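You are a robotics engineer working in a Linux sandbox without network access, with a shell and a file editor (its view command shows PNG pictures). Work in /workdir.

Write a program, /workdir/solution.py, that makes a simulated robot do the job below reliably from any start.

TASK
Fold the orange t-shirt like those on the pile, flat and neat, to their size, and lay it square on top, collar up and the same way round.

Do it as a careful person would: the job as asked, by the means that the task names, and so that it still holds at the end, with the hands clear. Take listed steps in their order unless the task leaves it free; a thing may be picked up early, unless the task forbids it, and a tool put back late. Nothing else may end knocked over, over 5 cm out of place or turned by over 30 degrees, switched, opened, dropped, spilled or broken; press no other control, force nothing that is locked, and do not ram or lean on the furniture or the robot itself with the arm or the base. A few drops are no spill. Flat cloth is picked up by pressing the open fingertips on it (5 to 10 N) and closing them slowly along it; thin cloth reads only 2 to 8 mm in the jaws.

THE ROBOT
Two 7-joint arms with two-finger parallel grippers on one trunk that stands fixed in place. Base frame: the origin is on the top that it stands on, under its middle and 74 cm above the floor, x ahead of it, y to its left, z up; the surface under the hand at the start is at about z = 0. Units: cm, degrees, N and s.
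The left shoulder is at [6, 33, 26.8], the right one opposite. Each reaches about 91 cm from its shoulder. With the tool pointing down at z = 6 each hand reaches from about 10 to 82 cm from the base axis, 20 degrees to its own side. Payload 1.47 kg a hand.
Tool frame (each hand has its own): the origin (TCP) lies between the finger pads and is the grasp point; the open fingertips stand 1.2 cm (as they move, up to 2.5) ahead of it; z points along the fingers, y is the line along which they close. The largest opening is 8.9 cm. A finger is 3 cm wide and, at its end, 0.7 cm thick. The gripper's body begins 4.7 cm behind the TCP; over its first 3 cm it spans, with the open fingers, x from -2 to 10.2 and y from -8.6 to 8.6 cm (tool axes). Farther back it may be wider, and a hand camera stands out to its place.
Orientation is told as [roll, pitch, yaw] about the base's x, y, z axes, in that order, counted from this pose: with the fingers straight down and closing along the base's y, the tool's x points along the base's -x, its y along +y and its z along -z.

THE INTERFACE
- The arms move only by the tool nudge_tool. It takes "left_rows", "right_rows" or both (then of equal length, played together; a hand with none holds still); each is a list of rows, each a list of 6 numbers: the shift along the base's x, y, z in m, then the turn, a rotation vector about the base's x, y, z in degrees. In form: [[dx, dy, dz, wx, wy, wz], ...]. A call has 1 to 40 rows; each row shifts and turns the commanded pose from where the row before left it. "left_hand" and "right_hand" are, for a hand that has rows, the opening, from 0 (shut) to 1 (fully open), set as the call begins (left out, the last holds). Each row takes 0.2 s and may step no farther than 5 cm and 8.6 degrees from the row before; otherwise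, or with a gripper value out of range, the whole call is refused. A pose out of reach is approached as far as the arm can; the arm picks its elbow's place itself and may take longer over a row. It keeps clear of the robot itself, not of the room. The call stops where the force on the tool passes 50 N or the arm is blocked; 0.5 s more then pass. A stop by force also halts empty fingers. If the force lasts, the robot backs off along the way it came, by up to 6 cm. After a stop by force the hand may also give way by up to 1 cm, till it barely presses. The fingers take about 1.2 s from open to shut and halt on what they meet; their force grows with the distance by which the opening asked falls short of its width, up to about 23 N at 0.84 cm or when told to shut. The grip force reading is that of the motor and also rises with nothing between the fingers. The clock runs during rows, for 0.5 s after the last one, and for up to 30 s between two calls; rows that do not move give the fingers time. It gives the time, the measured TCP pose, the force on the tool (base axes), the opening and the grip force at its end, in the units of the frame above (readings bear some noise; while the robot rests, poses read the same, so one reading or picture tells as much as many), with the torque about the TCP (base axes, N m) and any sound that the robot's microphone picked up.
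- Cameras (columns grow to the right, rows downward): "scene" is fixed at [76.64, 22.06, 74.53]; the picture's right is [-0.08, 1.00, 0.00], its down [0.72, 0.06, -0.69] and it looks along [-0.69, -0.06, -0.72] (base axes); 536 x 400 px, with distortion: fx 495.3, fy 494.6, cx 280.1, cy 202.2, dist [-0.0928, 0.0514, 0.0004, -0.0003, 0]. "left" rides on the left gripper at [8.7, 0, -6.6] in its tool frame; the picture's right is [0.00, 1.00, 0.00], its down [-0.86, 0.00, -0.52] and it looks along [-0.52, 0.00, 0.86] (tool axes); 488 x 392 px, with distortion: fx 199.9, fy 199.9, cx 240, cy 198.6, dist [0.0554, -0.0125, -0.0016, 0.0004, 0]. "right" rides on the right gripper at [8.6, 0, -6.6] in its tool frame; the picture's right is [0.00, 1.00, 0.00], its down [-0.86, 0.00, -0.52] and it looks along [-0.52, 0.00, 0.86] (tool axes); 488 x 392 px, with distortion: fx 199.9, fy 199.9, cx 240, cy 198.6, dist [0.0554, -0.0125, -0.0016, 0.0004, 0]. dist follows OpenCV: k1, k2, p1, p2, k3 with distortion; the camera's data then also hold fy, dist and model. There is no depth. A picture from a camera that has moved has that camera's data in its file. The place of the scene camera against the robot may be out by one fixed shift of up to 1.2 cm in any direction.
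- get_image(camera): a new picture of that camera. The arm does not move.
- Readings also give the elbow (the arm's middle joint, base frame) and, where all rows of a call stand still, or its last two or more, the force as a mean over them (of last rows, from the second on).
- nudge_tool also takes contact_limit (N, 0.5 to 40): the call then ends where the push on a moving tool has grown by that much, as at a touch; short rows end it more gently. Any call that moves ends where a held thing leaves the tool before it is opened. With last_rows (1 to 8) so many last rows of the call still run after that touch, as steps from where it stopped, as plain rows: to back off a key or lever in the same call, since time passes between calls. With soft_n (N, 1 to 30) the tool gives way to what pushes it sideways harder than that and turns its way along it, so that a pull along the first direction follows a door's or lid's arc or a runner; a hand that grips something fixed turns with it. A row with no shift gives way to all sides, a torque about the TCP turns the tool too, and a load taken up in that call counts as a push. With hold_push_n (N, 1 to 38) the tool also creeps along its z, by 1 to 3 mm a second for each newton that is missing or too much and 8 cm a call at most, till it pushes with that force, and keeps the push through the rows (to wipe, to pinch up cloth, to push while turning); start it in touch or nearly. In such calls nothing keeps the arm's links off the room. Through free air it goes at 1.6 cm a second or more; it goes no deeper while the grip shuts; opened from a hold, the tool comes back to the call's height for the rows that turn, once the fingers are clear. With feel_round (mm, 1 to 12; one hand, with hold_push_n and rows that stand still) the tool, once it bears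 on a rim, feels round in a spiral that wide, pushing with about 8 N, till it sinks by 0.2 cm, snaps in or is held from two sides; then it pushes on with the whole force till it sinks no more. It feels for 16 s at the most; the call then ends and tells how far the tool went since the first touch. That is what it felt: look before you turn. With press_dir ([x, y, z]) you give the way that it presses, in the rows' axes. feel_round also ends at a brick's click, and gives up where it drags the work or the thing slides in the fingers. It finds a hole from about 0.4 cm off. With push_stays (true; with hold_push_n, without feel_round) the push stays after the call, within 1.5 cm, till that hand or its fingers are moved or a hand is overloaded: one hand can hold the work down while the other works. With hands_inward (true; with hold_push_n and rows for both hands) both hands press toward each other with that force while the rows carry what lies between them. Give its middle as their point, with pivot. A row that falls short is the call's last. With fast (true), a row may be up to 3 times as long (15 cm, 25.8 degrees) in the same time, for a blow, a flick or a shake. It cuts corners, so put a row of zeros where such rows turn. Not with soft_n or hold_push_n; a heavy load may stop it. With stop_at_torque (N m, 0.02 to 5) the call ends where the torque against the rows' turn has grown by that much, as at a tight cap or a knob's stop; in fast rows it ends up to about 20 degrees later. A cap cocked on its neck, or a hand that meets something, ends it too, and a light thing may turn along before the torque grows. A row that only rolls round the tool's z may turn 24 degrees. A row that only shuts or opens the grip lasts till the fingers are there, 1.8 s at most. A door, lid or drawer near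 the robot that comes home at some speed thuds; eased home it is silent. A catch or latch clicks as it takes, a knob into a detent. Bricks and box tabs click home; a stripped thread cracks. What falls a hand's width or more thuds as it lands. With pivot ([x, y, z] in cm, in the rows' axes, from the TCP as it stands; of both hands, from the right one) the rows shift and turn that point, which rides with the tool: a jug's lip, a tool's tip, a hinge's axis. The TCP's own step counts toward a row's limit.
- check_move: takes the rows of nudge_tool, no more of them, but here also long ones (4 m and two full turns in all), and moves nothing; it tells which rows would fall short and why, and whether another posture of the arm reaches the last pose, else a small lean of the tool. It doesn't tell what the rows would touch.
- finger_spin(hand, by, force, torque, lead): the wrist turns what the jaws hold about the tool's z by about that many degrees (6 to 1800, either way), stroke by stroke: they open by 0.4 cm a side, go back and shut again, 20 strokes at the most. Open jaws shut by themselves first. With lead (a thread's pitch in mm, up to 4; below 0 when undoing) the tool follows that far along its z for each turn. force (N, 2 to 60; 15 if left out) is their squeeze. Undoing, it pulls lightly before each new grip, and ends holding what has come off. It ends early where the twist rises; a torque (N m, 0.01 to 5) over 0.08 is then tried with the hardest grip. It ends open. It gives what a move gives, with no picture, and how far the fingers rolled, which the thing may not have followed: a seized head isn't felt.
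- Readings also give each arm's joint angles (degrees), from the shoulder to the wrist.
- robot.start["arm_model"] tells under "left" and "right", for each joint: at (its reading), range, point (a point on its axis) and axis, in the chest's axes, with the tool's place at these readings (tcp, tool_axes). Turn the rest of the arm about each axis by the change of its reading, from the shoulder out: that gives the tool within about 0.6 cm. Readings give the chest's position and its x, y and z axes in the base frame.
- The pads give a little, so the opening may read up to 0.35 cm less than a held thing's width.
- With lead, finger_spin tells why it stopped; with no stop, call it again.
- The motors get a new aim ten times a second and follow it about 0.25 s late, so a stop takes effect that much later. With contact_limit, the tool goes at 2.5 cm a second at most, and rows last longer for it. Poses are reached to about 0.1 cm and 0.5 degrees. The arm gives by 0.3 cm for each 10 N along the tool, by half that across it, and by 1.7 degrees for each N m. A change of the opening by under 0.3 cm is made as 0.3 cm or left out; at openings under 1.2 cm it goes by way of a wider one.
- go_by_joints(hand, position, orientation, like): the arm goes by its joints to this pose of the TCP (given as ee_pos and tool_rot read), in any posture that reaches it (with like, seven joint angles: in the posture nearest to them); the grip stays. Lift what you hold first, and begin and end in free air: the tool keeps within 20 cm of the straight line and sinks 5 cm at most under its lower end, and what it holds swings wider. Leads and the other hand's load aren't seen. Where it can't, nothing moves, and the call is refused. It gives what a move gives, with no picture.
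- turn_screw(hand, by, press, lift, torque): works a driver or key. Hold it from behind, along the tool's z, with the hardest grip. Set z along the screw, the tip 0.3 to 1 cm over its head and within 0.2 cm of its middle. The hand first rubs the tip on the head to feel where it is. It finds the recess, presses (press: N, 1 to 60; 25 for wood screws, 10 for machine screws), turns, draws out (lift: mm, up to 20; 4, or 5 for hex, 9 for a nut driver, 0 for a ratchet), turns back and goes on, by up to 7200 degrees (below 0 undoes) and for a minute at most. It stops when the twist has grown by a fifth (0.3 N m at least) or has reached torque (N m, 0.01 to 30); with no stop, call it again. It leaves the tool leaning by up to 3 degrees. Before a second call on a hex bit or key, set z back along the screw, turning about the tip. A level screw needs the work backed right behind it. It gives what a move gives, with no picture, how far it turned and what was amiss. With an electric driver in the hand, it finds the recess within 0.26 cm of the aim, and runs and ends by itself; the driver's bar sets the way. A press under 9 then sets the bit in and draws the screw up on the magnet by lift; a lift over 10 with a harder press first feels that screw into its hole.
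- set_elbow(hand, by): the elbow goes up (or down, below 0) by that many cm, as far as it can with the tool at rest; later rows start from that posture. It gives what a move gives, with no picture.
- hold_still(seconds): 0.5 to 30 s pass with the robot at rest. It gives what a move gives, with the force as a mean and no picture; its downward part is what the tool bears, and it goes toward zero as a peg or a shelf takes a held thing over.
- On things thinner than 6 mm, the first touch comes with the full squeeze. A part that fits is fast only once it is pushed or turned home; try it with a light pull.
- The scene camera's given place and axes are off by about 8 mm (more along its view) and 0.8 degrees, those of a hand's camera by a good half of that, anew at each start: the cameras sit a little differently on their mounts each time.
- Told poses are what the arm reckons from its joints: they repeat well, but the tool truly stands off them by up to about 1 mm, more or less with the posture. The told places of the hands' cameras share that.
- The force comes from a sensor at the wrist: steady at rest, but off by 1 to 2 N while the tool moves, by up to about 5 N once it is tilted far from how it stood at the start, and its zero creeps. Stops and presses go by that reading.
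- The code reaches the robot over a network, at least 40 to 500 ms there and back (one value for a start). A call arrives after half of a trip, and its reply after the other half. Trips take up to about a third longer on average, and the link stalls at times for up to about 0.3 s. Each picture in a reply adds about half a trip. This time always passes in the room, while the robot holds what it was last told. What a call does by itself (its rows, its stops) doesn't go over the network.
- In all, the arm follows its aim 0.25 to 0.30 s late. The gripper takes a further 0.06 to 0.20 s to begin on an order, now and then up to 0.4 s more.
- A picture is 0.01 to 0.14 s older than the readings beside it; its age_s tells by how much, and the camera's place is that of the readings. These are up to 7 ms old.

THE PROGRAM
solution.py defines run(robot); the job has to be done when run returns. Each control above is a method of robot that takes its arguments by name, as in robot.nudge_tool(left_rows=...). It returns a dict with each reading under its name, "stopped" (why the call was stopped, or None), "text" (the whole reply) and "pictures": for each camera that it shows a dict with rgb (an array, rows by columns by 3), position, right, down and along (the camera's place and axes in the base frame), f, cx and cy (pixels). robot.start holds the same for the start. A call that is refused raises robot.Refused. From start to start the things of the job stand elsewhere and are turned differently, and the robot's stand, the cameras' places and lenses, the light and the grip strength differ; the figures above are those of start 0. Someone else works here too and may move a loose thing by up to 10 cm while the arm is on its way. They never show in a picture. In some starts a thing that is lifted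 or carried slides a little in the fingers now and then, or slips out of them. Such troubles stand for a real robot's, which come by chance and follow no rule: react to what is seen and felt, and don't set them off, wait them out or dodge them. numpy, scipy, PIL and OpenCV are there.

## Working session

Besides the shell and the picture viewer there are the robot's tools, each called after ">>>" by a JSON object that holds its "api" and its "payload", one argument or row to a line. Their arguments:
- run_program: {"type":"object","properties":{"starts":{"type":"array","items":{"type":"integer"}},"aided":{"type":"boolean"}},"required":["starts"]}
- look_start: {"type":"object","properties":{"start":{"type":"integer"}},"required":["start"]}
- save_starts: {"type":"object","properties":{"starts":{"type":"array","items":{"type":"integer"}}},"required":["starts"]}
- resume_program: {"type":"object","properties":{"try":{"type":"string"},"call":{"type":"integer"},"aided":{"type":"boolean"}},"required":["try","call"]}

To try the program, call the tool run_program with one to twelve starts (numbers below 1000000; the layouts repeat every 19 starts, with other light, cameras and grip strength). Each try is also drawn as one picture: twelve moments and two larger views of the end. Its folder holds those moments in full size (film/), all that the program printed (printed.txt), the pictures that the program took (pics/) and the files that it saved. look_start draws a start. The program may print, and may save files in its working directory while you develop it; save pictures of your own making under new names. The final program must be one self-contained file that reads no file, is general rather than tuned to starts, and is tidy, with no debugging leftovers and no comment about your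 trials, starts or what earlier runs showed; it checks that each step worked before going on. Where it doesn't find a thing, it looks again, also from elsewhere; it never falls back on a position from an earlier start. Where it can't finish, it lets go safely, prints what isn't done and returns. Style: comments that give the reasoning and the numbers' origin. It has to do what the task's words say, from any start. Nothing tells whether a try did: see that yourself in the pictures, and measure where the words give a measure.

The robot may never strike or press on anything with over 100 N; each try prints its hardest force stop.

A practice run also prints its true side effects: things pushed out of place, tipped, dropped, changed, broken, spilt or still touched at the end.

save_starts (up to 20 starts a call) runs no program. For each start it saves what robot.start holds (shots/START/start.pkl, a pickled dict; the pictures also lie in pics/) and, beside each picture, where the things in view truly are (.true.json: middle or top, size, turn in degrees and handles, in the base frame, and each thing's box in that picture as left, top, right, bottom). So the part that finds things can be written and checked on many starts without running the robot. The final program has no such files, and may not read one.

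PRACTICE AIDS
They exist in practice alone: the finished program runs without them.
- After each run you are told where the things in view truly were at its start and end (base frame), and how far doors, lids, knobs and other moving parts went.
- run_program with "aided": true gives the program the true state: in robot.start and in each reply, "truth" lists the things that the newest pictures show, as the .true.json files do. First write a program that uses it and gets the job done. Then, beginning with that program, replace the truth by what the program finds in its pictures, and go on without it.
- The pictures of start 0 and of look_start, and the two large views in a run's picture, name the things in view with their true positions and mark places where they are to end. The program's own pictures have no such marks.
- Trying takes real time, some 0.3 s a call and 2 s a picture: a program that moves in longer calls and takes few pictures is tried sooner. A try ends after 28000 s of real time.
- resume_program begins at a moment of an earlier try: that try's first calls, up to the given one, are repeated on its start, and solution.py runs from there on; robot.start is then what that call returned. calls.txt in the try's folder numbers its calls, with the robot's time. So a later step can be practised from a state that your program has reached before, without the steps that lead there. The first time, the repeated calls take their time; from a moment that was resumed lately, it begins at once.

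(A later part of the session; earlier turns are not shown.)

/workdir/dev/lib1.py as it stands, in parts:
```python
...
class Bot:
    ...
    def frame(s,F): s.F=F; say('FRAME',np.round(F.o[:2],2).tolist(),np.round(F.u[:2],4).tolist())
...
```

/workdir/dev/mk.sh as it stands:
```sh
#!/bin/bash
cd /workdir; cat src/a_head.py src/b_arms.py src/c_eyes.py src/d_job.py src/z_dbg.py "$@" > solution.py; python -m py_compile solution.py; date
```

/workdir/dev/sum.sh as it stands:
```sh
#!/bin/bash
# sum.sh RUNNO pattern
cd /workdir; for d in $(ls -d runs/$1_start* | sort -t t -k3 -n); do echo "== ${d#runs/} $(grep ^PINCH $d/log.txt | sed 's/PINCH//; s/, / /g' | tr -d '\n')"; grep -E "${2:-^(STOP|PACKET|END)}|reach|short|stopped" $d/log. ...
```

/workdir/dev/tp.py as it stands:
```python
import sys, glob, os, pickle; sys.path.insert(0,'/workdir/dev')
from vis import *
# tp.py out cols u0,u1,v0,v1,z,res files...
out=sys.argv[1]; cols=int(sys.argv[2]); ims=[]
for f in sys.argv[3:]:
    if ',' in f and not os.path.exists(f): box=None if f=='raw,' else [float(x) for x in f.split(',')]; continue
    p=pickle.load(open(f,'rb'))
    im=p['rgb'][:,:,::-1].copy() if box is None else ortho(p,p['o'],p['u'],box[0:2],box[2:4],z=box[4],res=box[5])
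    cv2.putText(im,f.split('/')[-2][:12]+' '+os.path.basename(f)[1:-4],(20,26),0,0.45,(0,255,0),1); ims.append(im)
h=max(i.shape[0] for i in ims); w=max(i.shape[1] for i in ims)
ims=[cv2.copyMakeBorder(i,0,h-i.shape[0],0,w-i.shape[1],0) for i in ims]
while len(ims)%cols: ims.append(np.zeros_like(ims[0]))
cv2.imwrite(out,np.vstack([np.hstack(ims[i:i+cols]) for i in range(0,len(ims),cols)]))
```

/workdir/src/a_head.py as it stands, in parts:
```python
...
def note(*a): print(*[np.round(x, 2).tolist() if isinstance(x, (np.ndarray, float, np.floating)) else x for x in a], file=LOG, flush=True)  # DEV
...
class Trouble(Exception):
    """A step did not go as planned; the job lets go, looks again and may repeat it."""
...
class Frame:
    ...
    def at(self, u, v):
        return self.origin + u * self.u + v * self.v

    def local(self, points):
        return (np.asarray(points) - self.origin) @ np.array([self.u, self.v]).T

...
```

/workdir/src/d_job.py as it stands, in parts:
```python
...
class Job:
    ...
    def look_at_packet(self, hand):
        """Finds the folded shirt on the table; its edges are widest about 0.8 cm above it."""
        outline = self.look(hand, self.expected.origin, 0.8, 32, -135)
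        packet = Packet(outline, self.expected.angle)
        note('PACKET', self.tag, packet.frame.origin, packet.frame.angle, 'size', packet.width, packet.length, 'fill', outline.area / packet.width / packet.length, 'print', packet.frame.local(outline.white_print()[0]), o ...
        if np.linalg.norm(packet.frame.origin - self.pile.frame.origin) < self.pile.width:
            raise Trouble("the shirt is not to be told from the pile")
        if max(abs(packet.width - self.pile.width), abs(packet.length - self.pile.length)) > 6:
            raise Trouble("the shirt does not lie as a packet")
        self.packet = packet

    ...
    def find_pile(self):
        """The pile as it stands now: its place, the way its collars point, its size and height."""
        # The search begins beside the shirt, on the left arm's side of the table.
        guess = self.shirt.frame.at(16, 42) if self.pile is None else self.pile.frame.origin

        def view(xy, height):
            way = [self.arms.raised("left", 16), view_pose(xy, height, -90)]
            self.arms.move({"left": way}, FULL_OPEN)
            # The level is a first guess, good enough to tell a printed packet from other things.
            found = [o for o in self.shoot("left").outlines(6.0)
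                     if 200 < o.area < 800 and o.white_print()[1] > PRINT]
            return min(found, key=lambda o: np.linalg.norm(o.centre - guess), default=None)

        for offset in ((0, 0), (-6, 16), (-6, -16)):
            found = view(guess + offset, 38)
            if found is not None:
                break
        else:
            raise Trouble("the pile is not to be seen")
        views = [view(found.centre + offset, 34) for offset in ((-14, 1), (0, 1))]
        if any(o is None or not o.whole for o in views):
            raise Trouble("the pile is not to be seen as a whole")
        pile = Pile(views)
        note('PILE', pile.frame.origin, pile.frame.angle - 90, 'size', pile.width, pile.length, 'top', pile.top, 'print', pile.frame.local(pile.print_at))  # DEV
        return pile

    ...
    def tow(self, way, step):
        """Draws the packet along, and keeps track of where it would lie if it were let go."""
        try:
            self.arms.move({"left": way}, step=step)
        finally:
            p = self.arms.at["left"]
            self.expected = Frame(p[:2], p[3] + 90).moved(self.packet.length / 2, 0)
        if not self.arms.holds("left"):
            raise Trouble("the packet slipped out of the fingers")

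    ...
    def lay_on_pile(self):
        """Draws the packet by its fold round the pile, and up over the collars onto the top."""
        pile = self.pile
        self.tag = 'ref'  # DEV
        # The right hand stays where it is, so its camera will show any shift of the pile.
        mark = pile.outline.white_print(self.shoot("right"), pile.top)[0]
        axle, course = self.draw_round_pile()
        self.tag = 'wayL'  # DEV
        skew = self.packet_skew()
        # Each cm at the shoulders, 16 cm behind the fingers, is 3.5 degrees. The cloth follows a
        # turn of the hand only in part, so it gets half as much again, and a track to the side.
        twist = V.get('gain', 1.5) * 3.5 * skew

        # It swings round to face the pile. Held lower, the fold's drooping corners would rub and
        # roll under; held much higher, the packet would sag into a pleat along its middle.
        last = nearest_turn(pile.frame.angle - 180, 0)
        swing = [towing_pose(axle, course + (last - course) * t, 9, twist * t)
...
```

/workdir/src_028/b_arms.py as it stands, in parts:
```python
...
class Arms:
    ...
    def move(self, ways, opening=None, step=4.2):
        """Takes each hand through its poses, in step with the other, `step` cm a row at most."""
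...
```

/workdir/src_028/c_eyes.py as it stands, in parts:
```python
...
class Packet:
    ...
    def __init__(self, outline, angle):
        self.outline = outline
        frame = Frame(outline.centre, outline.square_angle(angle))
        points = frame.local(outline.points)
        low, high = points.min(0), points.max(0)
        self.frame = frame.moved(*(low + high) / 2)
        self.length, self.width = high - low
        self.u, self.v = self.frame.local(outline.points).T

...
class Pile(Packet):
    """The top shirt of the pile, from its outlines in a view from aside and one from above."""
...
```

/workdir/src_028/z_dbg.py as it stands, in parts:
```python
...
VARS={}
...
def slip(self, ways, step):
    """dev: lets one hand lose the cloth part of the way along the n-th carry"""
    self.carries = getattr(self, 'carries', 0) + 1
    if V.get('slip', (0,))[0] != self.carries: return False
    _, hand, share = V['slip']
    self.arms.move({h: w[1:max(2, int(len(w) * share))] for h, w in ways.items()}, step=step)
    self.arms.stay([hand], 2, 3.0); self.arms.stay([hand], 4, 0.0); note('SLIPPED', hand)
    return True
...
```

View /workdir/tmp/b.png

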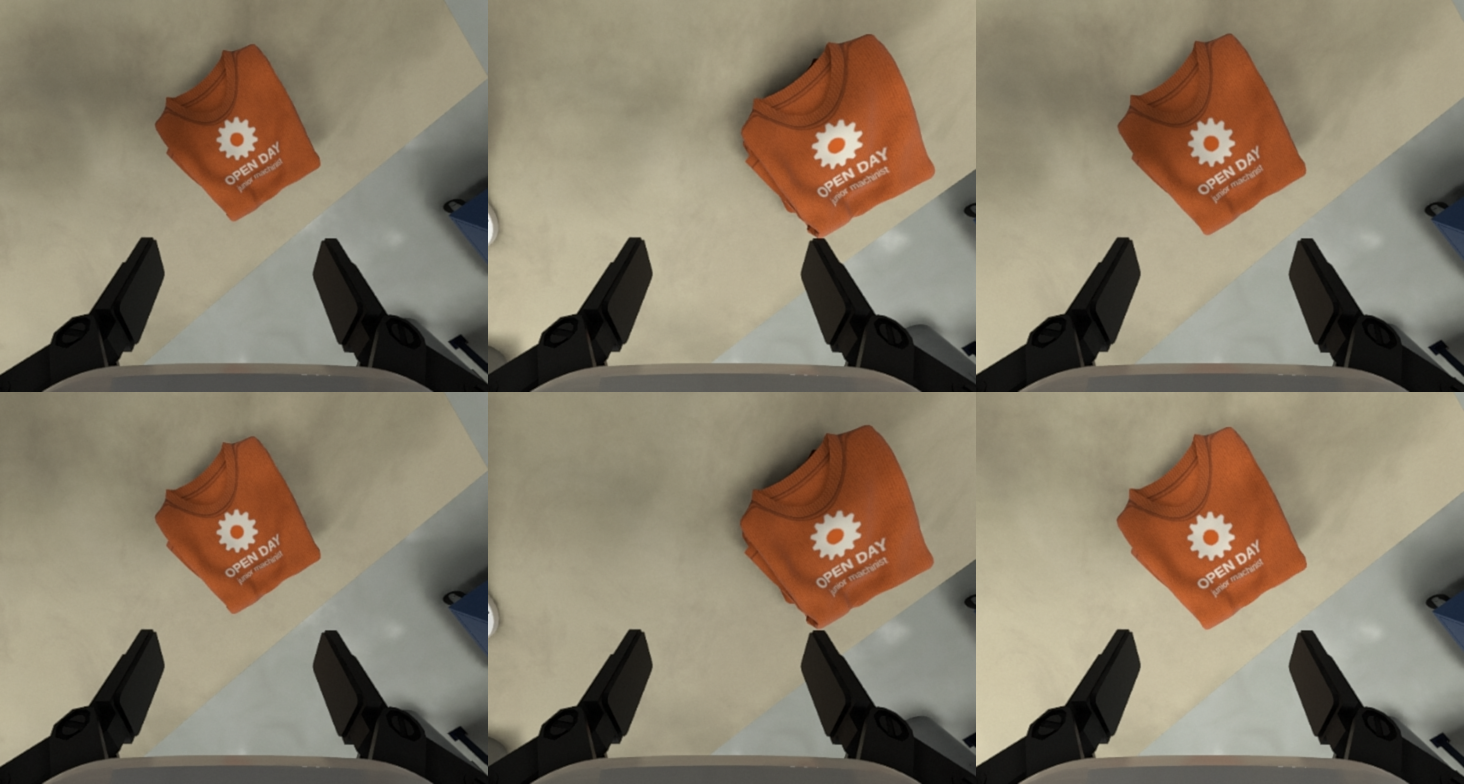

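```bash
cd /workdir; cp -r src src_046; python - <<'E'
import re
p='src/d_job.py'; s=open(p).read()
s=s.replace('''        views = [view(found.centre + offset, 34) for offset in ((-14, 1), (0, 1))]
        if any(o is None or not o.whole for o in views):
            raise Trouble("the pile is not to be seen as a whole")
        pile = Pile(views)
''','''        aside, above = (view(found.centre + offset, 34) for offset in ((-14, 1), (0, 1)))
        if aside is None or above is None or not above.whole:
            raise Trouble("the pile is not to be seen as a whole")
        pile = Pile([aside, above])
''')
s=s.replace('''        pile = self.pile
        overhang = np.abs(pile.frame.local(self.stack.outline.points)).max(0)
        overhang -= np.array([pile.length, pile.width]) / 2
        shift = pile.frame.local(self.stack.print_at) - pile.frame.local(pile.print_at)
        note('END overhang', overhang, 'shift', shift, 'height', self.stack.top - pile.top)  # DEV
        misfit = max(abs(self.packet.width - pile.width), abs(self.packet.length - pile.length))
''','''        pile, stack = self.pile, self.stack
        overhang = np.abs(pile.frame.local(stack.outline.points)).max(0) - pile.size / 2
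        shift = pile.frame.local(stack.print_at) - pile.frame.local(pile.print_at)
        note('END overhang', overhang, 'shift', shift, 'height', self.stack.top - pile.top)  # DEV
        # A shirt that is too large widens the pile's outline; too small a one showed on the table.
        misfit = max(*(stack.size - pile.size), *(pile.size - self.packet.size))
''')
s=s.replace("if max(abs(packet.width - self.pile.width), abs(packet.length - self.pile.length)) > 6:","if np.abs(packet.size - self.pile.size).max() > 6:")
s=s.replace('''        try:
            self.arms.move({"left": way}, step=step)
        finally:''','''        try:
            if not self.slip({"left": [self.arms.at["left"]] + way}, step):  # DEV
             self.arms.move({"left": way}, step=step)
        finally:''')
open(p,'w').write(s)
p='src/c_eyes.py'; s=open(p).read()
s=s.replace("self.length, self.width = high - low","self.length, self.width = self.size = high - low")
open(p,'w').write(s)
E
cat > tmp/r.py <<'E'
VARS.update({0:dict(slip=(1,'left',0.3)),1:dict(slip=(1,'left',0.7)),2:dict(slip=(1,'right',0.4)),3:dict(slip=(2,'right',0.7)),
4:dict(slip=(2,'left',0.45)),5:dict(slip=(3,'left',0.3)),6:dict(slip=(3,'right',0.7)),7:dict(slip=(4,'left',0.4)),8:dict(slip=(4,'right',0.7)),
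9:dict(slip=(5,'left',0.6)),10:dict(slip=(6,'left',0.6)),11:dict(slip=(8,'left',0.7))})
E
dev/mk.sh tmp/r.py; python dev/g.py 046 end
```

```text
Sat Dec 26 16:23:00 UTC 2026
 198 end   a 125 c ( -1.6  -0.0) neck (  9.3  -0.1) hem (  6.3  -5.3) (  6.9   5.0) cor (  8.5  -8.6) (  8.5   8.5) ( -9.7  -7.9) ( -9.9   7.9) top 9.9
 199 end   a 147 c ( -1.2  -0.0) neck (  8.7   0.3) hem (  8.3  -3.9) (  8.2   4.9) cor (  7.6  -9.1) (  7.7   9.2) ( -9.1  -7.9) (-10.1   7.3) top 9.3
 205 end   a 167 c ( -1.1  -0.2) neck (  8.6   1.7) hem (  8.5  -3.8) (  8.6   5.2) cor (  8.4  -8.2) (  7.4   9.6) ( -7.6  -8.8) (-10.3   5.7) top 9.7
 210 end   a 110 c ( -0.9  -0.7) neck (  9.3   0.1) hem (  7.4  -7.4) (  8.5   4.2) cor (  8.0  -9.4) (  8.7   7.6) ( -9.5  -8.5) ( -8.6   7.8) top 9.7
 211 end   a 133 c ( -0.8  -0.3) neck (  9.5   0.4) hem (  7.8  -4.2) (  7.8   3.2) cor (  8.8  -8.3) (  8.3   8.7) ( -9.3  -7.7) ( -9.3   6.9) top 9.5
 213 end   a 109 c ( -0.6  -0.0) neck (  9.4   0.3) hem (  8.6  -2.9) (  8.2   4.4) cor (  8.8  -8.2) (  8.8   8.2) ( -9.0  -8.0) ( -9.2   7.1) top 9.4
 214 end   a 107 c ( -1.2  -0.2) neck (  9.8   0.4) hem (  5.8  -5.7) (  7.1   5.0) cor (  9.0  -8.3) (  9.1   8.1) ( -9.6  -7.7) ( -9.9   7.4) top 9.7
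 216 end   a 155 c ( -0.7   0.3) neck (  9.9   0.6) hem (  7.5  -3.8) (  8.0   5.2) cor (  9.2  -8.0) (  8.8   9.0) ( -9.6  -7.2) ( -8.9   8.4) top 9.1
 220 end   a 108 c ( -0.7   0.1) neck (  9.2  -0.6) hem (  8.9  -3.3) (  8.2   4.8) cor (  8.3  -8.5) (  7.7   9.4) ( -9.0  -7.8) ( -8.6   8.0) top 9.5
 221 end   a 145 c ( -0.9  -0.2) neck (  9.4   0.2) hem (  7.7  -5.3) (  7.8   3.5) cor (  8.1  -9.1) (  8.7   8.7) ( -9.5  -8.5) ( -9.6   7.3) top 9.5
 222 end   a 167 c ( -1.1  -0.2) neck (  9.2   0.7) hem (  7.8  -4.6) (  8.2   2.0) cor (  6.8 -10.0) (  7.8   8.9) ( -9.7  -7.6) ( -8.9   7.8) top 9.7
 227 end   a 128 c ( -0.9  -0.2) neck (  8.8  -0.6) hem (  8.8  -2.8) (  8.2   5.0) cor (  7.9  -9.0) (  7.6   9.5) ( -8.8  -8.3) ( -9.3   7.6) top 9.3
```

>>> {"api": "run_program", "payload": {
  "starts": [228,229,230,231,232,233,234,235,236,237,238,239],
  "aided": true
}}

```text
start 228: the program ran to its end; ended at 294 s after 163 calls; force stops 0; side effects: none; picture: runs/047_start228/film.png
truly, at the start (base frame, cm): orange t-shirt middle [30.0, 15.9, 0.2], its own corners (two of the hem, then the upper outer ends) [[55.3, 13.5, 0.2], [35.2, -8.9, 0.3], [7.1, 5.6, 0.3], [37.8, 39.8, 0.3]], the middle of its top edge [16.6, 28.0, 0.2], 100% lying open; folded orange t-shirt middle [65.9, 45.1, 5.1], turned 34.0 degrees; folded orange t-shirt middle [65.8, 45.6, 3.0], turned 35.0 degrees; folded orange t-shirt middle [65.8, 44.7, 1.0], turned 33.0 degrees
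truly, at the end (base frame, cm): orange t-shirt middle [66.2, 45.4, 7.6], its own corners (two of the hem, then the upper outer ends) [[59.2, 49.4, 6.3], [66.9, 52.3, 7.8], [60.2, 46.9, 7.4], [65.5, 51.0, 8.4]], the middle of its top edge [59.9, 53.9, 5.4], 29% lying open; folded orange t-shirt middle [65.9, 45.1, 5.1], turned 34.0 degrees; folded orange t-shirt middle [65.8, 45.6, 3.0], turned 35.0 degrees; folded orange t-shirt middle [65.8, 44.7, 1.0], turned 33.0 degrees
Not done: the shirt is on the pile, but its size is 3.5 cm off that of the pile and its print is 2.9 cm off that of the pile.

start 229: the program ran to its end; ended at 260 s after 147 calls; force stops 0; side effects: none; picture: runs/047_start229/film.png
truly, at the start (base frame, cm): orange t-shirt middle [30.2, 14.2, 0.2], its own corners (two of the hem, then the upper outer ends) [[55.7, 13.8, 0.2], [37.4, -10.2, 0.3], [8.2, 2.1, 0.3], [36.2, 38.7, 0.3]], the middle of its top edge [15.9, 25.2, 0.2], 100% lying open; folded orange t-shirt middle [66.7, 46.0, 5.1], turned 20.0 degrees; folded orange t-shirt middle [67.0, 46.4, 3.0], turned 21.0 degrees; folded orange t-shirt middle [66.7, 45.6, 1.0], turned 18.0 degrees
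truly, at the end (base frame, cm): orange t-shirt middle [67.0, 45.4, 7.6], its own corners (two of the hem, then the upper outer ends) [[60.1, 52.5, 7.9], [69.2, 56.7, 7.1], [63.1, 45.3, 8.8], [67.9, 48.6, 7.0]], the middle of its top edge [63.7, 54.4, 7.6], 28% lying open; folded orange t-shirt middle [66.7, 46.0, 5.1], turned 20.0 degrees; folded orange t-shirt middle [67.0, 46.4, 3.0], turned 21.0 degrees; folded orange t-shirt middle [66.7, 45.6, 1.0], turned 18.0 degrees
The shirt lies folded on the pile.

start 230: the program ran to its end; ended at 282 s after 163 calls; force stops 0; side effects: none; picture: runs/047_start230/film.png
truly, at the start (base frame, cm): orange t-shirt middle [30.4, 15.2, 0.2], its own corners (two of the hem, then the upper outer ends) [[55.8, 13.8, 0.2], [36.6, -9.4, 0.3], [7.9, 3.9, 0.3], [37.2, 39.4, 0.3]], the middle of its top edge [16.5, 26.7, 0.2], 100% lying open; folded orange t-shirt middle [63.5, 45.1, 5.1], turned 43.0 degrees; folded orange t-shirt middle [63.2, 45.7, 3.0], turned 44.0 degrees; folded orange t-shirt middle [63.2, 44.8, 1.0], turned 42.0 degrees
truly, at the end (base frame, cm): orange t-shirt middle [64.1, 44.2, 7.4], its own corners (two of the hem, then the upper outer ends) [[55.6, 48.0, 7.1], [60.8, 52.9, 7.0], [61.3, 44.9, 6.6], [57.7, 42.5, 7.3]], the middle of its top edge [57.5, 52.0, 7.7], 28% lying open; folded orange t-shirt middle [63.5, 45.1, 5.1], turned 43.0 degrees; folded orange t-shirt middle [63.2, 45.7, 3.0], turned 44.0 degrees; folded orange t-shirt middle [63.2, 44.8, 1.0], turned 42.0 degrees
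The shirt lies folded on the pile.

start 231: the program ran to its end; ended at 262 s after 147 calls; force stops 0; side effects: none; picture: runs/047_start231/film.png
truly, at the start (base frame, cm): orange t-shirt middle [33.3, 15.7, 0.2], its own corners (two of the hem, then the upper outer ends) [[58.6, 13.3, 0.2], [38.5, -9.2, 0.3], [10.4, 5.3, 0.3], [41.2, 39.6, 0.3]], the middle of its top edge [19.9, 27.8, 0.2], 100% lying open; folded orange t-shirt middle [68.2, 40.9, 5.1], turned 26.0 degrees; folded orange t-shirt middle [68.3, 41.4, 3.0], turned 27.0 degrees; folded orange t-shirt middle [68.1, 40.5, 1.0], turned 25.0 degrees
truly, at the end (base frame, cm): orange t-shirt middle [68.4, 39.8, 7.3], its own corners (two of the hem, then the upper outer ends) [[59.9, 46.3, 6.8], [70.1, 51.2, 7.0], [65.5, 38.6, 7.4], [70.4, 42.1, 7.7]], the middle of its top edge [62.9, 48.3, 6.4], 29% lying open; folded orange t-shirt middle [68.2, 40.9, 5.1], turned 26.0 degrees; folded orange t-shirt middle [68.3, 41.4, 3.0], turned 27.0 degrees; folded orange t-shirt middle [68.1, 40.5, 1.0], turned 25.0 degrees
The shirt lies folded on the pile.

start 232: the program ran to its end; ended at 420 s after 221 calls; force stops 0; side effects: none; picture: runs/047_start232/film.png
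truly, at the start (base frame, cm): orange t-shirt middle [30.1, 12.8, 0.2], its own corners (two of the hem, then the upper outer ends) [[54.5, 5.7, 0.2], [30.6, -12.6, 0.3], [5.7, 6.9, 0.3], [42.3, 34.9, 0.3]], the middle of its top edge [19.2, 27.1, 0.2], 100% lying open; folded orange t-shirt middle [59.7, 40.7, 5.1], turned 19.0 degrees; folded orange t-shirt middle [60.0, 41.0, 3.0], turned 20.0 degrees; folded orange t-shirt middle [59.7, 40.2, 1.0], turned 17.0 degrees
truly, at the end (base frame, cm): orange t-shirt middle [59.5, 40.1, 7.8], its own corners (two of the hem, then the upper outer ends) [[51.3, 46.3, 6.2], [64.5, 48.8, 6.2], [59.1, 40.3, 7.6], [60.8, 43.6, 8.0]], the middle of its top edge [54.8, 49.3, 6.2], 28% lying open; folded orange t-shirt middle [59.7, 40.7, 5.1], turned 19.0 degrees; folded orange t-shirt middle [60.0, 41.0, 3.0], turned 20.0 degrees; folded orange t-shirt middle [59.7, 40.2, 1.0], turned 17.0 degrees
Trouble: a pinch did not take all plies of the fold.
Trouble: a pinch did not take all plies of the fold.
The shirt lies folded on the pile.

start 233: the program ran to its end; ended at 197 s after 106 calls; force stops 0; side effects: none; picture: runs/047_start233/film.png
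truly, at the start (base frame, cm): orange t-shirt middle [33.1, 20.1, 0.2], its own corners (two of the hem, then the upper outer ends) [[58.2, 16.2, 0.2], [36.9, -5.1, 0.3], [9.7, 11.0, 0.3], [42.3, 43.5, 0.3]], the middle of its top edge [20.4, 32.8, 0.2], 100% lying open; folded orange t-shirt middle [61.8, 43.8, 5.1], turned 17.0 degrees; folded orange t-shirt middle [62.2, 44.2, 3.0], turned 18.0 degrees; folded orange t-shirt middle [61.9, 43.3, 1.0], turned 16.0 degrees; hard hat middle [46.6, 87.7, 7.0], turned 125.0 degrees
truly, at the end (base frame, cm): orange t-shirt middle [34.3, 18.5, 0.8], its own corners (two of the hem, then the upper outer ends) [[47.9, 5.1, 1.1], [45.6, 2.7, 2.1], [31.3, 27.4, 1.9], [26.1, 22.0, 1.0]], the middle of its top edge [22.4, 31.7, 0.2], 51% lying open; folded orange t-shirt middle [61.8, 43.8, 5.1], turned 17.0 degrees; folded orange t-shirt middle [62.2, 44.2, 3.0], turned 18.0 degrees; folded orange t-shirt middle [61.9, 43.3, 1.0], turned 16.0 degrees
Trouble: a side lies too far in.
Trouble: a side lies too far in.
Trouble: a pinch caught no cloth.
Not done: the shirt is not folded in half, turned collar up, laid on the pile.

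start 234: the program ran to its end; ended at 283 s after 148 calls; force stops 0; side effects: none; picture: runs/047_start234/film.png
truly, at the start (base frame, cm): orange t-shirt middle [28.9, 14.2, 0.2], its own corners (two of the hem, then the upper outer ends) [[54.3, 12.1, 0.2], [34.5, -10.6, 0.3], [6.2, 3.4, 0.3], [36.3, 38.2, 0.3]], the middle of its top edge [15.3, 26.0, 0.2], 100% lying open; folded orange t-shirt middle [63.3, 38.9, 5.1], turned 14.0 degrees; folded orange t-shirt middle [63.7, 39.1, 3.0], turned 15.0 degrees; folded orange t-shirt middle [63.2, 38.2, 1.0], turned 13.0 degrees
truly, at the end (base frame, cm): orange t-shirt middle [63.2, 38.6, 7.4], its own corners (two of the hem, then the upper outer ends) [[56.7, 44.6, 6.6], [64.7, 45.6, 6.7], [58.9, 41.4, 6.9], [65.6, 43.7, 8.2]], the middle of its top edge [60.6, 49.0, 5.1], 31% lying open; folded orange t-shirt middle [63.3, 38.9, 5.1], turned 14.0 degrees; folded orange t-shirt middle [63.7, 39.1, 3.0], turned 15.0 degrees; folded orange t-shirt middle [63.2, 38.2, 1.0], turned 13.0 degrees
Not done: the shirt is on the pile, but its print is 2.8 cm off that of the pile.

start 235: the program ran to its end; ended at 287 s after 128 calls; force stops 0; side effects: none; picture: runs/047_start235/film.png
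truly, at the start (base frame, cm): orange t-shirt middle [31.2, 16.9, 0.2], its own corners (two of the hem, then the upper outer ends) [[56.6, 17.8, 0.2], [39.6, -7.1, 0.3], [9.9, 3.6, 0.3], [35.9, 41.6, 0.3]], the middle of its top edge [16.3, 27.1, 0.2], 100% lying open; folded orange t-shirt middle [63.0, 44.6, 5.1], turned 65.0 degrees; folded orange t-shirt middle [62.4, 44.7, 3.0], turned 66.0 degrees; folded orange t-shirt middle [62.7, 44.0, 1.0], turned 64.0 degrees; hard hat middle [46.6, 87.7, 7.0], turned 125.0 degrees
truly, at the end (base frame, cm): orange t-shirt middle [38.0, 22.7, 1.5], its own corners (two of the hem, then the upper outer ends) [[49.7, 17.3, 0.1], [42.0, 19.5, 0.1], [39.9, 24.9, 1.5], [33.0, 26.6, 0.7]], the middle of its top edge [38.7, 24.0, 2.2], 27% lying open; folded orange t-shirt middle [63.0, 44.6, 5.1], turned 65.0 degrees; folded orange t-shirt middle [62.4, 44.7, 3.0], turned 66.0 degrees; folded orange t-shirt middle [62.7, 44.0, 1.0], turned 64.0 degrees
  return _methods._mean(a, axis=axis, dtype=dtype,
  ret = ret.dtype.type(ret / rcount)
Trouble: the picture gave no place to go to.
Trouble: the picture gave no place to go to.
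Not done: the shirt is not turned collar up, laid on the pile.

start 236: the program ran to its end; ended at 293 s after 148 calls; force stops 0; side effects: none; picture: runs/047_start236/film.png
truly, at the start (base frame, cm): orange t-shirt middle [34.3, 15.1, 0.2], its own corners (two of the hem, then the upper outer ends) [[59.2, 10.4, 0.2], [37.2, -10.1, 0.3], [10.5, 6.8, 0.3], [44.2, 38.2, 0.3]], the middle of its top edge [22.0, 28.3, 0.2], 100% lying open; folded orange t-shirt middle [65.7, 46.2, 5.1], turned 35.0 degrees; folded orange t-shirt middle [65.5, 46.8, 3.0], turned 37.0 degrees; folded orange t-shirt middle [65.5, 45.9, 1.0], turned 34.0 degrees
truly, at the end (base frame, cm): orange t-shirt middle [66.0, 45.5, 7.3], its own corners (two of the hem, then the upper outer ends) [[57.4, 50.0, 7.0], [63.6, 54.6, 7.0], [60.9, 45.3, 7.1], [68.4, 49.7, 7.5]], the middle of its top edge [60.7, 54.1, 6.6], 28% lying open; folded orange t-shirt middle [65.7, 46.2, 5.1], turned 35.0 degrees; folded orange t-shirt middle [65.5, 46.8, 3.0], turned 37.0 degrees; folded orange t-shirt middle [65.5, 45.9, 1.0], turned 34.0 degrees
The shirt lies folded on the pile.

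start 237: the program ran to its end; ended at 305 s after 173 calls; force stops 0; side effects: none; picture: runs/047_start237/film.png
truly, at the start (base frame, cm): orange t-shirt middle [32.3, 13.1, 0.2], its own corners (two of the hem, then the upper outer ends) [[57.6, 10.2, 0.2], [37.1, -11.9, 0.3], [9.2, 3.1, 0.3], [40.6, 36.8, 0.3]], the middle of its top edge [19.1, 25.3, 0.2], 100% lying open; folded orange t-shirt middle [64.7, 41.3, 5.1], turned 57.0 degrees; folded orange t-shirt middle [64.1, 41.5, 3.0], turned 58.0 degrees; folded orange t-shirt middle [64.3, 40.7, 1.0], turned 56.0 degrees; hard hat middle [46.6, 87.7, 7.0], turned 125.0 degrees
truly, at the end (base frame, cm): orange t-shirt middle [65.7, 41.3, 7.2], its own corners (two of the hem, then the upper outer ends) [[56.4, 44.9, 7.0], [60.7, 50.3, 7.0], [61.2, 39.1, 7.0], [67.1, 44.7, 8.2]], the middle of its top edge [57.5, 46.6, 6.8], 27% lying open; folded orange t-shirt middle [64.7, 41.3, 5.1], turned 57.0 degrees; folded orange t-shirt middle [64.1, 41.5, 3.0], turned 58.0 degrees; folded orange t-shirt middle [64.3, 40.7, 1.0], turned 56.0 degrees
Trouble: the packet slipped out of the fingers.
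The shirt lies folded on the pile.

start 238: the program ran to its end; ended at 355 s after 188 calls; force stops 0; side effects: none; picture: runs/047_start238/film.png
truly, at the start (base frame, cm): orange t-shirt middle [33.6, 15.4, 0.2], its own corners (two of the hem, then the upper outer ends) [[58.9, 13.8, 0.2], [39.6, -9.3, 0.3], [11.0, 4.3, 0.3], [40.7, 39.6, 0.3]], the middle of its top edge [19.8, 27.0, 0.2], 100% lying open; folded orange t-shirt middle [63.7, 42.6, 5.1], turned 26.0 degrees; folded orange t-shirt middle [63.8, 43.0, 3.0], turned 27.0 degrees; folded orange t-shirt middle [63.6, 42.2, 1.0], turned 25.0 degrees
truly, at the end (base frame, cm): orange t-shirt middle [63.3, 42.2, 7.3], its own corners (two of the hem, then the upper outer ends) [[55.0, 46.1, 6.7], [62.5, 51.7, 6.7], [57.9, 43.5, 7.0], [64.8, 46.8, 7.4]], the middle of its top edge [57.8, 51.4, 5.8], 29% lying open; folded orange t-shirt middle [63.7, 42.6, 5.1], turned 26.0 degrees; folded orange t-shirt middle [63.8, 43.0, 3.0], turned 27.0 degrees; folded orange t-shirt middle [63.6, 42.2, 1.0], turned 25.0 degrees
Trouble: a pinch did not take all plies of the fold.
Trouble: the packet slipped out of the fingers.
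The shirt lies folded on the pile.

start 239: the program ran to its end; ended at 256 s after 147 calls; force stops 0; side effects: none; picture: runs/047_start239/film.png
truly, at the start (base frame, cm): orange t-shirt middle [30.8, 15.2, 0.2], its own corners (two of the hem, then the upper outer ends) [[56.1, 12.8, 0.2], [36.1, -9.6, 0.3], [7.9, 4.8, 0.3], [38.6, 39.2, 0.3]], the middle of its top edge [17.4, 27.2, 0.2], 100% lying open; folded orange t-shirt middle [64.2, 40.9, 5.1], turned 18.0 degrees; folded orange t-shirt middle [64.6, 41.2, 3.0], turned 19.0 degrees; folded orange t-shirt middle [64.3, 40.5, 1.0], turned 16.0 degrees
truly, at the end (base frame, cm): orange t-shirt middle [63.4, 43.1, 7.3], its own corners (two of the hem, then the upper outer ends) [[57.0, 49.6, 6.7], [64.7, 52.6, 6.3], [58.4, 44.4, 7.1], [66.8, 47.6, 7.5]], the middle of its top edge [61.2, 52.7, 5.1], 28% lying open; folded orange t-shirt middle [64.2, 40.9, 5.1], turned 18.0 degrees; folded orange t-shirt middle [64.6, 41.2, 3.0], turned 19.0 degrees; folded orange t-shirt middle [64.3, 40.5, 1.0], turned 16.0 degrees
Not done: the shirt is on the pile, but its size is 3.7 cm off that of the pile and it stands 2.9 cm out over the pile and its print is 4.4 cm off that of the pile.
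```

```bash
cd /workdir; python dev/tp.py tmp/b.png 5 -15,15,-15,15,7.5,0.1 runs/047_start*/*_end.pkl; dev/sum.sh 047 '^(SLIP|TROUBLE|END|SHIRT|PACKET)' 210
```

```text
== 047_start228  [0.41 0.36] [0.27 0.32] [0.24 0.24] [0.27 0.27] [0.53 0.65] [0.65]
SHIRT top0 [45.32, 2.37] 138.23 len 39.39 edges- [14.96, 14.9, 14.93, 22.45, 17.41] edges+ [14.74, 14.78, 14.77, 22.41, 17.27]
SLIPPED left
SHIRT top0 [46.0, 2.67] 137.73 len 39.03 edges- [14.25, 14.45, 14.65, 22.67, 16.37] edges+ [11.8, 13.65, 14.39, 22.32, 15.82]
SHIRT top0 [46.7, 3.47] 137.92 len 38.59 edges- [15.37, 15.4, 15.39, 22.86, 16.99] edges+ [8.37, 8.16, 8.51, 8.54, 8.74]
SHIRT top1 [46.7, 3.38] 137.93 len 38.6 edges- [15.24, 15.29, 15.29, 22.64, 17.06] edges+ [8.48, 8.22, 8.57, 8.64, 8.84]
SHIRT top1 [47.01, 2.94] 139.42 len 38.88 edges- [8.86, 9.45, 9.5, 9.31, 9.15] edges+ [9.05, 8.07, 8.48, 8.58, 8.74]
PACKET top3 [26.03, 20.92] 138.16 size 19.71 20.92 fill 0.88 print [-0.4, -0.46] 0.0
PACKET top4 [44.6, 23.3] 137.42 size 21.23 23.05 fill 0.83 print [-0.14, -0.5] 30.190000534057617
PACKET top5 [44.43, 23.27] 318.62 size 21.12 22.92 fill 0.84 print [0.39, 0.71] 28.530000686645508
END overhang [1.0, 0.19] shift [2.9, -0.09] height 3.58
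== 047_start229  [0.48 0.37] [0.44 0.23] [0.37 0.32] [0.6 0.69] [0.39]
SHIRT top0 [46.42, 1.72] 142.47 len 39.58 edges- [14.88, 14.86, 14.87, 22.34, 17.67] edges+ [14.93, 14.94, 14.98, 22.49, 17.88]
SLIPPED left
SHIRT top0 [47.24, 2.11] 141.98 len 39.33 edges- [14.37, 14.58, 14.78, 22.61, 16.88] edges+ [8.76, 9.37, 9.71, 9.76, 9.74]
SHIRT top1 [47.18, 2.09] 141.98 len 39.29 edges- [14.33, 14.53, 14.72, 22.6, 16.67] edges+ [8.85, 9.38, 9.77, 9.77, 9.8]
SHIRT top1 [46.7, 0.86] 141.56 len 39.33 edges- [8.77, 8.91, 8.79, 8.69, 8.42] edges+ [9.54, 9.93, 10.15, 9.96, 9.85]
PACKET top3 [23.73, 19.62] 140.69 size 19.85 20.19 fill 0.87 print [-0.78, 0.01] 0.0
PACKET top4 [42.38, 21.95] 139.06 size 19.76 20.71 fill 0.91 print [1.9, 0.01] 32.7599983215332
PACKET top5 [42.53, 21.82] 319.01 size 19.77 20.6 fill 0.91 print [-1.3, -0.01] 30.030000686645508
END overhang [0.75, 0.15] shift [-0.01, -0.75] height 3.36
== 047_start230  [0.41 0.37] [0.54 0.24] [0.48 0.31] [0.41 0.37] [0.48 0.65] [0.51]
SHIRT top0 [45.97, 2.12] 140.43 len 39.54 edges- [14.81, 14.81, 14.79, 22.4, 17.5] edges+ [14.95, 14.97, 14.97, 22.43, 17.64]
SLIPPED right
SHIRT top0 [46.47, 2.34] 139.58 len 39.17 edges- [14.04, 14.27, 14.5, 22.5, 16.4] edges+ [13.12, 14.25, 14.72, 19.07, 16.34]
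SHIRT top0 [47.6, 3.76] 141.91 len 39.14 edges- [15.71, 15.61, 15.5, 22.63, 18.16] edges+ [9.02, 9.29, 9.21, 9.17, 8.92]
SHIRT top1 [47.52, 3.66] 141.79 len 39.06 edges- [15.59, 15.53, 15.41, 22.61, 18.18] edges+ [9.16, 9.38, 9.28, 9.21, 8.96]
SHIRT top1 [47.49, 2.81] 142.62 len 39.34 edges- [8.6, 9.03, 9.16, 8.89, 8.59] edges+ [9.23, 9.59, 9.54, 9.31, 9.04]
PACKET top3 [24.42, 20.72] 142.2 size 19.2 19.83 fill 0.91 print [-0.42, -0.06] 0.0
PACKET top4 [42.19, 22.93] 139.27 size 19.06 21.0 fill 0.9 print [0.79, -0.29] 26.940000534057617
PACKET top5 [42.29, 22.86] 318.76 size 18.94 20.92 fill 0.9 print [-0.66, 0.34] 28.440000534057617
END overhang [0.5, 0.26] shift [0.34, 0.32] height 3.19
== 047_start231  [0.24 0.28] [0.36 0.24] [0.32 0.28] [0.68 0.64] [0.44]
SHIRT top0 [48.45, 1.94] 137.91 len 39.63 edges- [14.85, 14.86, 14.87, 22.41, 17.57] edges+ [14.99, 14.99, 14.98, 22.59, 17.89]
SHIRT top0 [49.79, 2.88] 138.29 len 39.35 edges- [15.07, 15.14, 15.18, 22.62, 17.63] edges+ [7.66, 8.16, 8.36, 8.16, 8.05]
SHIRT top1 [49.7, 2.79] 138.22 len 39.34 edges- [14.97, 15.01, 15.08, 22.51, 17.57] edges+ [7.72, 8.25, 8.41, 8.21, 8.13]
SLIPPED right
SHIRT top1 [48.98, 1.45] 138.03 len 39.38 edges- [9.38, 9.41, 9.09, 8.9, 8.64] edges+ [8.75, 9.02, 8.92, 8.57, 8.32]
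PACKET top3 [26.71, 20.68] 138.97 size 18.89 19.45 fill 0.9 print [-0.71, -0.18] 0.0
PACKET top4 [45.11, 21.98] 142.12 size 19.71 20.81 fill 0.87 print [1.75, 1.14] 32.959999084472656
PACKET top5 [45.28, 21.97] 321.4 size 19.62 20.47 fill 0.87 print [-1.39, -0.86] 30.049999237060547
END overhang [0.75, 1.24] shift [0.01, -0.95] height 2.53
== 047_start232  [0.24 0.24] [0.24 0.32] [0.24 0.53] [0.36] [0.41] [0.36 0.41] [0.32 0.53] [0.36 0.59] [0.44 0.65] [0.59]
SHIRT top0 [42.63, -3.51] 127.35 len 39.33 edges- [14.8, 14.79, 14.77, 22.42, 17.22] edges+ [14.88, 14.87, 14.9, 22.39, 17.37]
SHIRT top0 [43.93, -2.7] 128.07 len 38.95 edges- [14.93, 14.97, 15.01, 22.52, 17.32] edges+ [8.41, 8.66, 8.78, 8.61, 8.51]
SHIRT top1 [44.09, -2.59] 128.25 len 39.04 edges- [15.14, 15.17, 15.19, 22.72, 17.69] edges+ [8.2, 8.45, 8.61, 8.45, 8.37]
SLIPPED left
SHIRT top1 [44.07, -2.68] 130.48 len 38.94 edges- [11.54, 13.06, 13.81, 20.21, 14.95] edges+ [7.92, 8.34, 8.55, 8.58, 8.49]
SHIRT top1 [42.89, -3.65] 128.38 len 38.93 edges- [11.75, 10.63, 10.66, 10.49, 10.18] edges+ [9.32, 9.47, 9.36, 9.0, 8.83]
SHIRT top1 [42.73, -3.85] 127.83 len 38.89 edges- [12.13, 11.45, 10.91, 10.61, 10.24] edges+ [9.6, 9.6, 9.46, 9.08, 8.77]
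SHIRT top1 [42.43, -4.13] 127.13 len 38.98 edges- [10.3, 11.58, 10.96, 10.6, 10.33] edges+ [9.93, 9.82, 9.6, 9.1, 8.76]
PACKET top3 [25.07, 18.0] 127.58 size 21.22 19.99 fill 0.88 print [-0.46, 0.2] 0.0
TROUBLE a pinch did not take all plies of the fold
PACKET top4 [25.53, 17.9] 125.77 size 20.99 20.08 fill 0.88 print [-0.5, 0.1] 0.0
TROUBLE a pinch did not take all plies of the fold
PACKET top4 [25.96, 17.18] 125.61 size 20.66 20.2 fill 0.88 print [-0.52, 0.05] 0.0
PACKET top4 [41.71, 14.74] 125.77 size 22.64 21.89 fill 0.84 print [1.07, 0.8] 31.56999969482422
PACKET top5 [41.67, 14.7] 306.02 size 22.6 21.85 fill 0.84 print [-0.99, -0.79] 31.530000686645508
END overhang [0.74, 1.23] shift [1.1, -1.65] height 3.7
== 047_start233  [0.31 0.36] [0.36 0.24] [0.36 0.53] [0.0 0.48]
SHIRT top0 [47.43, 5.53] 134.77 len 39.51 edges- [14.9, 14.88, 14.89, 22.51, 17.46] edges+ [14.88, 14.9, 14.88, 22.35, 17.62]
SHIRT top0 [48.65, 6.3] 135.05 len 39.28 edges- [14.97, 15.02, 15.04, 22.57, 17.36] edges+ [8.09, 8.47, 8.49, 8.38, 8.29]
SHIRT top1 [48.7, 6.34] 135.16 len 39.21 edges- [15.02, 15.06, 15.1, 22.6, 17.4] edges+ [8.04, 8.37, 8.44, 8.36, 8.23]
SHIRT top1 [48.18, 5.57] 135.79 len 39.27 edges- [8.55, 8.83, 8.91, 8.81, 8.56] edges+ [8.44, 8.71, 8.73, 8.49, 8.35]
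SLIPPED left
TROUBLE a side lies too far in
TROUBLE a side lies too far in
TROUBLE a pinch caught no cloth
== 047_start234  [0.41 0.24] [0.28 0.41] [0.28 0.28] [0.64 0.69] [0.41]
SHIRT top0 [44.29, 0.86] 139.11 len 39.31 edges- [14.76, 14.75, 14.72, 22.37, 17.08] edges+ [14.86, 14.87, 14.88, 22.57, 17.19]
SHIRT top0 [45.83, 2.11] 140.33 len 38.94 edges- [15.28, 15.23, 15.22, 22.66, 17.48] edges+ [8.27, 8.41, 8.54, 8.33, 8.2]
SHIRT top1 [45.83, 2.09] 140.41 len 38.97 edges- [15.28, 15.22, 15.2, 22.6, 17.44] edges+ [8.29, 8.43, 8.56, 8.36, 8.23]
SHIRT top1 [45.64, 1.33] 141.27 len 39.07 edges- [8.53, 8.64, 8.61, 8.71, 8.47] edges+ [8.4, 8.56, 8.67, 8.39, 8.25]
SLIPPED right
PACKET top3 [23.96, 18.74] 142.25 size 18.01 20.78 fill 0.87 print [-0.4, 0.06] 0.0
PACKET top4 [39.44, 19.39] 142.95 size 18.24 22.88 fill 0.88 print [-0.3, 0.21] 28.93000030517578
PACKET top5 [39.5, 19.19] 323.06 size 18.19 22.76 fill 0.88 print [0.35, 0.05] 28.40999984741211
END overhang [1.29, 0.6] shift [2.76, -0.24] height 3.02
== 047_start235  [0.33 0.35] [0.33 0.28] [0.33 0.33] [0.65 0.65] [0.68 0.65]
SHIRT top0 [48.06, 5.3] 145.51 len 39.46 edges- [14.87, 14.87, 14.84, 22.33, 17.47] edges+ [14.86, 14.89, 14.87, 22.43, 17.64]
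SHIRT top0 [49.01, 6.19] 145.6 len 39.23 edges- [14.91, 14.96, 15.0, 22.43, 17.43] edges+ [8.02, 8.44, 8.59, 8.37, 8.24]
SHIRT top1 [49.0, 6.14] 145.53 len 39.22 edges- [14.82, 14.9, 14.95, 22.46, 17.41] edges+ [8.06, 8.55, 8.62, 8.42, 8.25]
SHIRT top1 [48.61, 5.31] 146.33 len 39.2 edges- [8.58, 8.76, 8.86, 8.62, 8.32] edges+ [8.46, 8.82, 8.79, 8.51, 8.38]
PACKET top3 [24.55, 21.14] 146.07 size 18.66 19.44 fill 0.89 print [-0.25, 0.23] 0.0
SLIPPED left
PACKET top4 [40.09, 20.72] 118.31 size 19.86 16.22 fill 0.62 print [2.2, -0.61] 9.020000457763672
TROUBLE the picture gave no place to go to
PACKET top4 [40.2, 20.75] 118.93 size 19.54 16.37 fill 0.62 print [2.2, -0.11] 9.890000343322754
TROUBLE the picture gave no place to go to
PACKET top4 [40.18, 20.8] 116.99 size 19.9 15.93 fill 0.63 print [2.13, -0.15] 9.380000114440918
PACKET top4 [39.44, 21.84] 115.04 size 21.37 20.81 fill 0.67 print [0.35, -0.99] 0.0
== 047_start236  [0.23 0.36] [0.44 0.31] [0.36 0.36] [0.65 0.65] [0.68]
SHIRT top0 [48.26, 0.39] 133.01 len 39.42 edges- [14.91, 14.9, 14.92, 22.34, 17.45] edges+ [14.8, 14.84, 14.85, 22.53, 17.36]
SHIRT top0 [49.34, 1.11] 132.96 len 39.27 edges- [14.98, 15.01, 15.06, 22.56, 17.63] edges+ [7.96, 8.39, 8.42, 8.24, 8.05]
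SHIRT top1 [49.38, 1.17] 133.06 len 39.22 edges- [15.02, 15.04, 15.06, 22.52, 17.54] edges+ [7.91, 8.33, 8.39, 8.21, 8.01]
SHIRT top1 [49.11, 0.29] 133.19 len 39.29 edges- [8.51, 8.94, 9.11, 8.92, 8.66] edges+ [8.02, 8.48, 8.48, 8.34, 8.06]
PACKET top3 [28.97, 21.27] 132.87 size 18.14 19.67 fill 0.91 print [-0.29, -0.01] 0.0
SLIPPED right
PACKET top4 [50.56, 21.6] 146.42 size 17.96 21.24 fill 0.9 print [1.56, 0.52] 31.540000915527344
PACKET top5 [50.46, 21.49] 326.88 size 17.92 20.98 fill 0.91 print [-0.98, -0.37] 30.1200008392334
END overhang [1.02, 0.35] shift [0.07, -0.46] height 2.7
== 047_start237  [0.27 0.41] [0.44 0.44] [0.37 0.41] [0.75 0.68] [0.44] [0.41]
SHIRT top0 [47.29, -0.61] 137.17 len 39.35 edges- [14.88, 14.85, 14.87, 22.4, 17.31] edges+ [14.81, 14.82, 14.83, 22.36, 17.16]
SHIRT top0 [48.71, 0.34] 137.83 len 39.17 edges- [15.07, 15.09, 15.13, 22.54, 17.49] edges+ [7.83, 8.17, 8.35, 8.2, 8.03]
SHIRT top1 [48.56, 0.21] 137.68 len 39.12 edges- [14.89, 14.95, 14.95, 22.45, 17.22] edges+ [8.0, 8.33, 8.5, 8.26, 8.16]
SHIRT top1 [48.3, -0.52] 138.27 len 39.22 edges- [8.43, 8.61, 8.7, 8.73, 8.53] edges+ [8.06, 8.39, 8.5, 8.3, 8.13]
PACKET top3 [26.16, 18.82] 138.91 size 17.75 19.74 fill 0.93 print [-0.19, 0.1] 0.0
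PACKET top4 [44.26, 20.24] 140.43 size 18.38 20.4 fill 0.88 print [1.89, 0.38] 31.15999984741211
PACKET top5 [44.25, 20.14] 320.04 size 18.33 20.07 fill 0.88 print [-1.32, -0.33] 30.0
SLIPPED left
TROUBLE the packet slipped out of the fingers
PACKET top5 [38.6, 40.94] -85.1 size 18.18 20.47 fill 0.9 print [-1.55, -0.37] 31.690000534057617
END overhang [0.72, 1.05] shift [-0.21, -0.05] height 2.55
== 047_start238  [0.26 0.38] [0.38 0.35] [0.32 0.29] [0.35 0.64] [0.51 0.67] [0.38] [0.35]
SHIRT top0 [49.34, 2.28] 139.88 len 39.48 edges- [14.85, 14.87, 14.85, 22.38, 17.38] edges+ [14.88, 14.86, 14.9, 22.34, 17.71]
SHIRT top0 [50.59, 3.28] 140.42 len 39.27 edges- [15.04, 15.07, 15.04, 22.47, 17.51] edges+ [7.93, 8.24, 8.27, 8.14, 8.0]
SHIRT top1 [50.57, 3.23] 140.5 len 39.22 edges- [14.99, 15.0, 15.04, 22.33, 17.55] edges+ [7.92, 8.26, 8.26, 8.18, 8.02]
SHIRT top1 [50.41, 2.59] 141.28 len 39.26 edges- [8.56, 8.94, 9.09, 8.96, 8.72] edges+ [7.98, 8.29, 8.24, 8.12, 7.98]
PACKET top3 [27.74, 20.28] 139.66 size 17.88 19.54 fill 0.93 print [-0.41, 0.04] 0.0
TROUBLE a pinch did not take all plies of the fold
PACKET top4 [28.64, 20.09] 139.39 size 18.1 19.79 fill 0.91 print [-0.25, -0.18] 0.0
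PACKET top4 [43.28, 19.8] 140.73 size 18.86 21.85 fill 0.88 print [0.95, 0.35] 31.93000030517578
PACKET top5 [43.32, 19.77] 320.92 size 18.89 21.65 fill 0.88 print [-0.62, -0.27] 30.920000076293945
SLIPPED left
TROUBLE the packet slipped out of the fingers
PACKET top5 [57.81, 64.48] -188.09 size 18.78 22.14 fill 0.9 print [-1.32, -0.08] 34.54999923706055
END overhang [2.07, 1.53] shift [1.43, -0.32] height 2.42
== 047_start239  [0.4 0.36] [0.36 0.36] [0.33 0.4] [0.56 0.69] [0.63]
SHIRT top0 [46.14, 1.91] 138.37 len 39.4 edges- [14.93, 14.87, 14.89, 22.27, 17.44] edges+ [14.8, 14.84, 14.86, 22.47, 17.4]
SHIRT top0 [47.19, 2.45] 138.59 len 39.07 edges- [14.82, 14.9, 14.94, 22.48, 17.14] edges+ [8.14, 8.57, 8.74, 8.49, 8.32]
SHIRT top1 [47.32, 2.54] 138.64 len 39.05 edges- [14.9, 14.93, 15.0, 22.44, 17.3] edges+ [8.09, 8.55, 8.72, 8.5, 8.35]
SHIRT top1 [47.07, 1.77] 139.02 len 39.09 edges- [8.26, 8.57, 8.63, 8.55, 8.27] edges+ [8.29, 8.72, 8.84, 8.58, 8.42]
PACKET top3 [25.28, 20.6] 137.46 size 17.72 19.47 fill 0.93 print [-0.17, 0.02] 0.0
PACKET top4 [41.74, 20.2] 137.32 size 17.89 21.31 fill 0.9 print [1.21, 0.18] 29.479999542236328
PACKET top5 [41.8, 20.08] 317.1 size 17.81 21.16 fill 0.9 print [-0.46, -0.04] 25.979999542236328
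SLIPPED left
END overhang [2.87, 0.28] shift [4.43, -0.12] height 2.71
```

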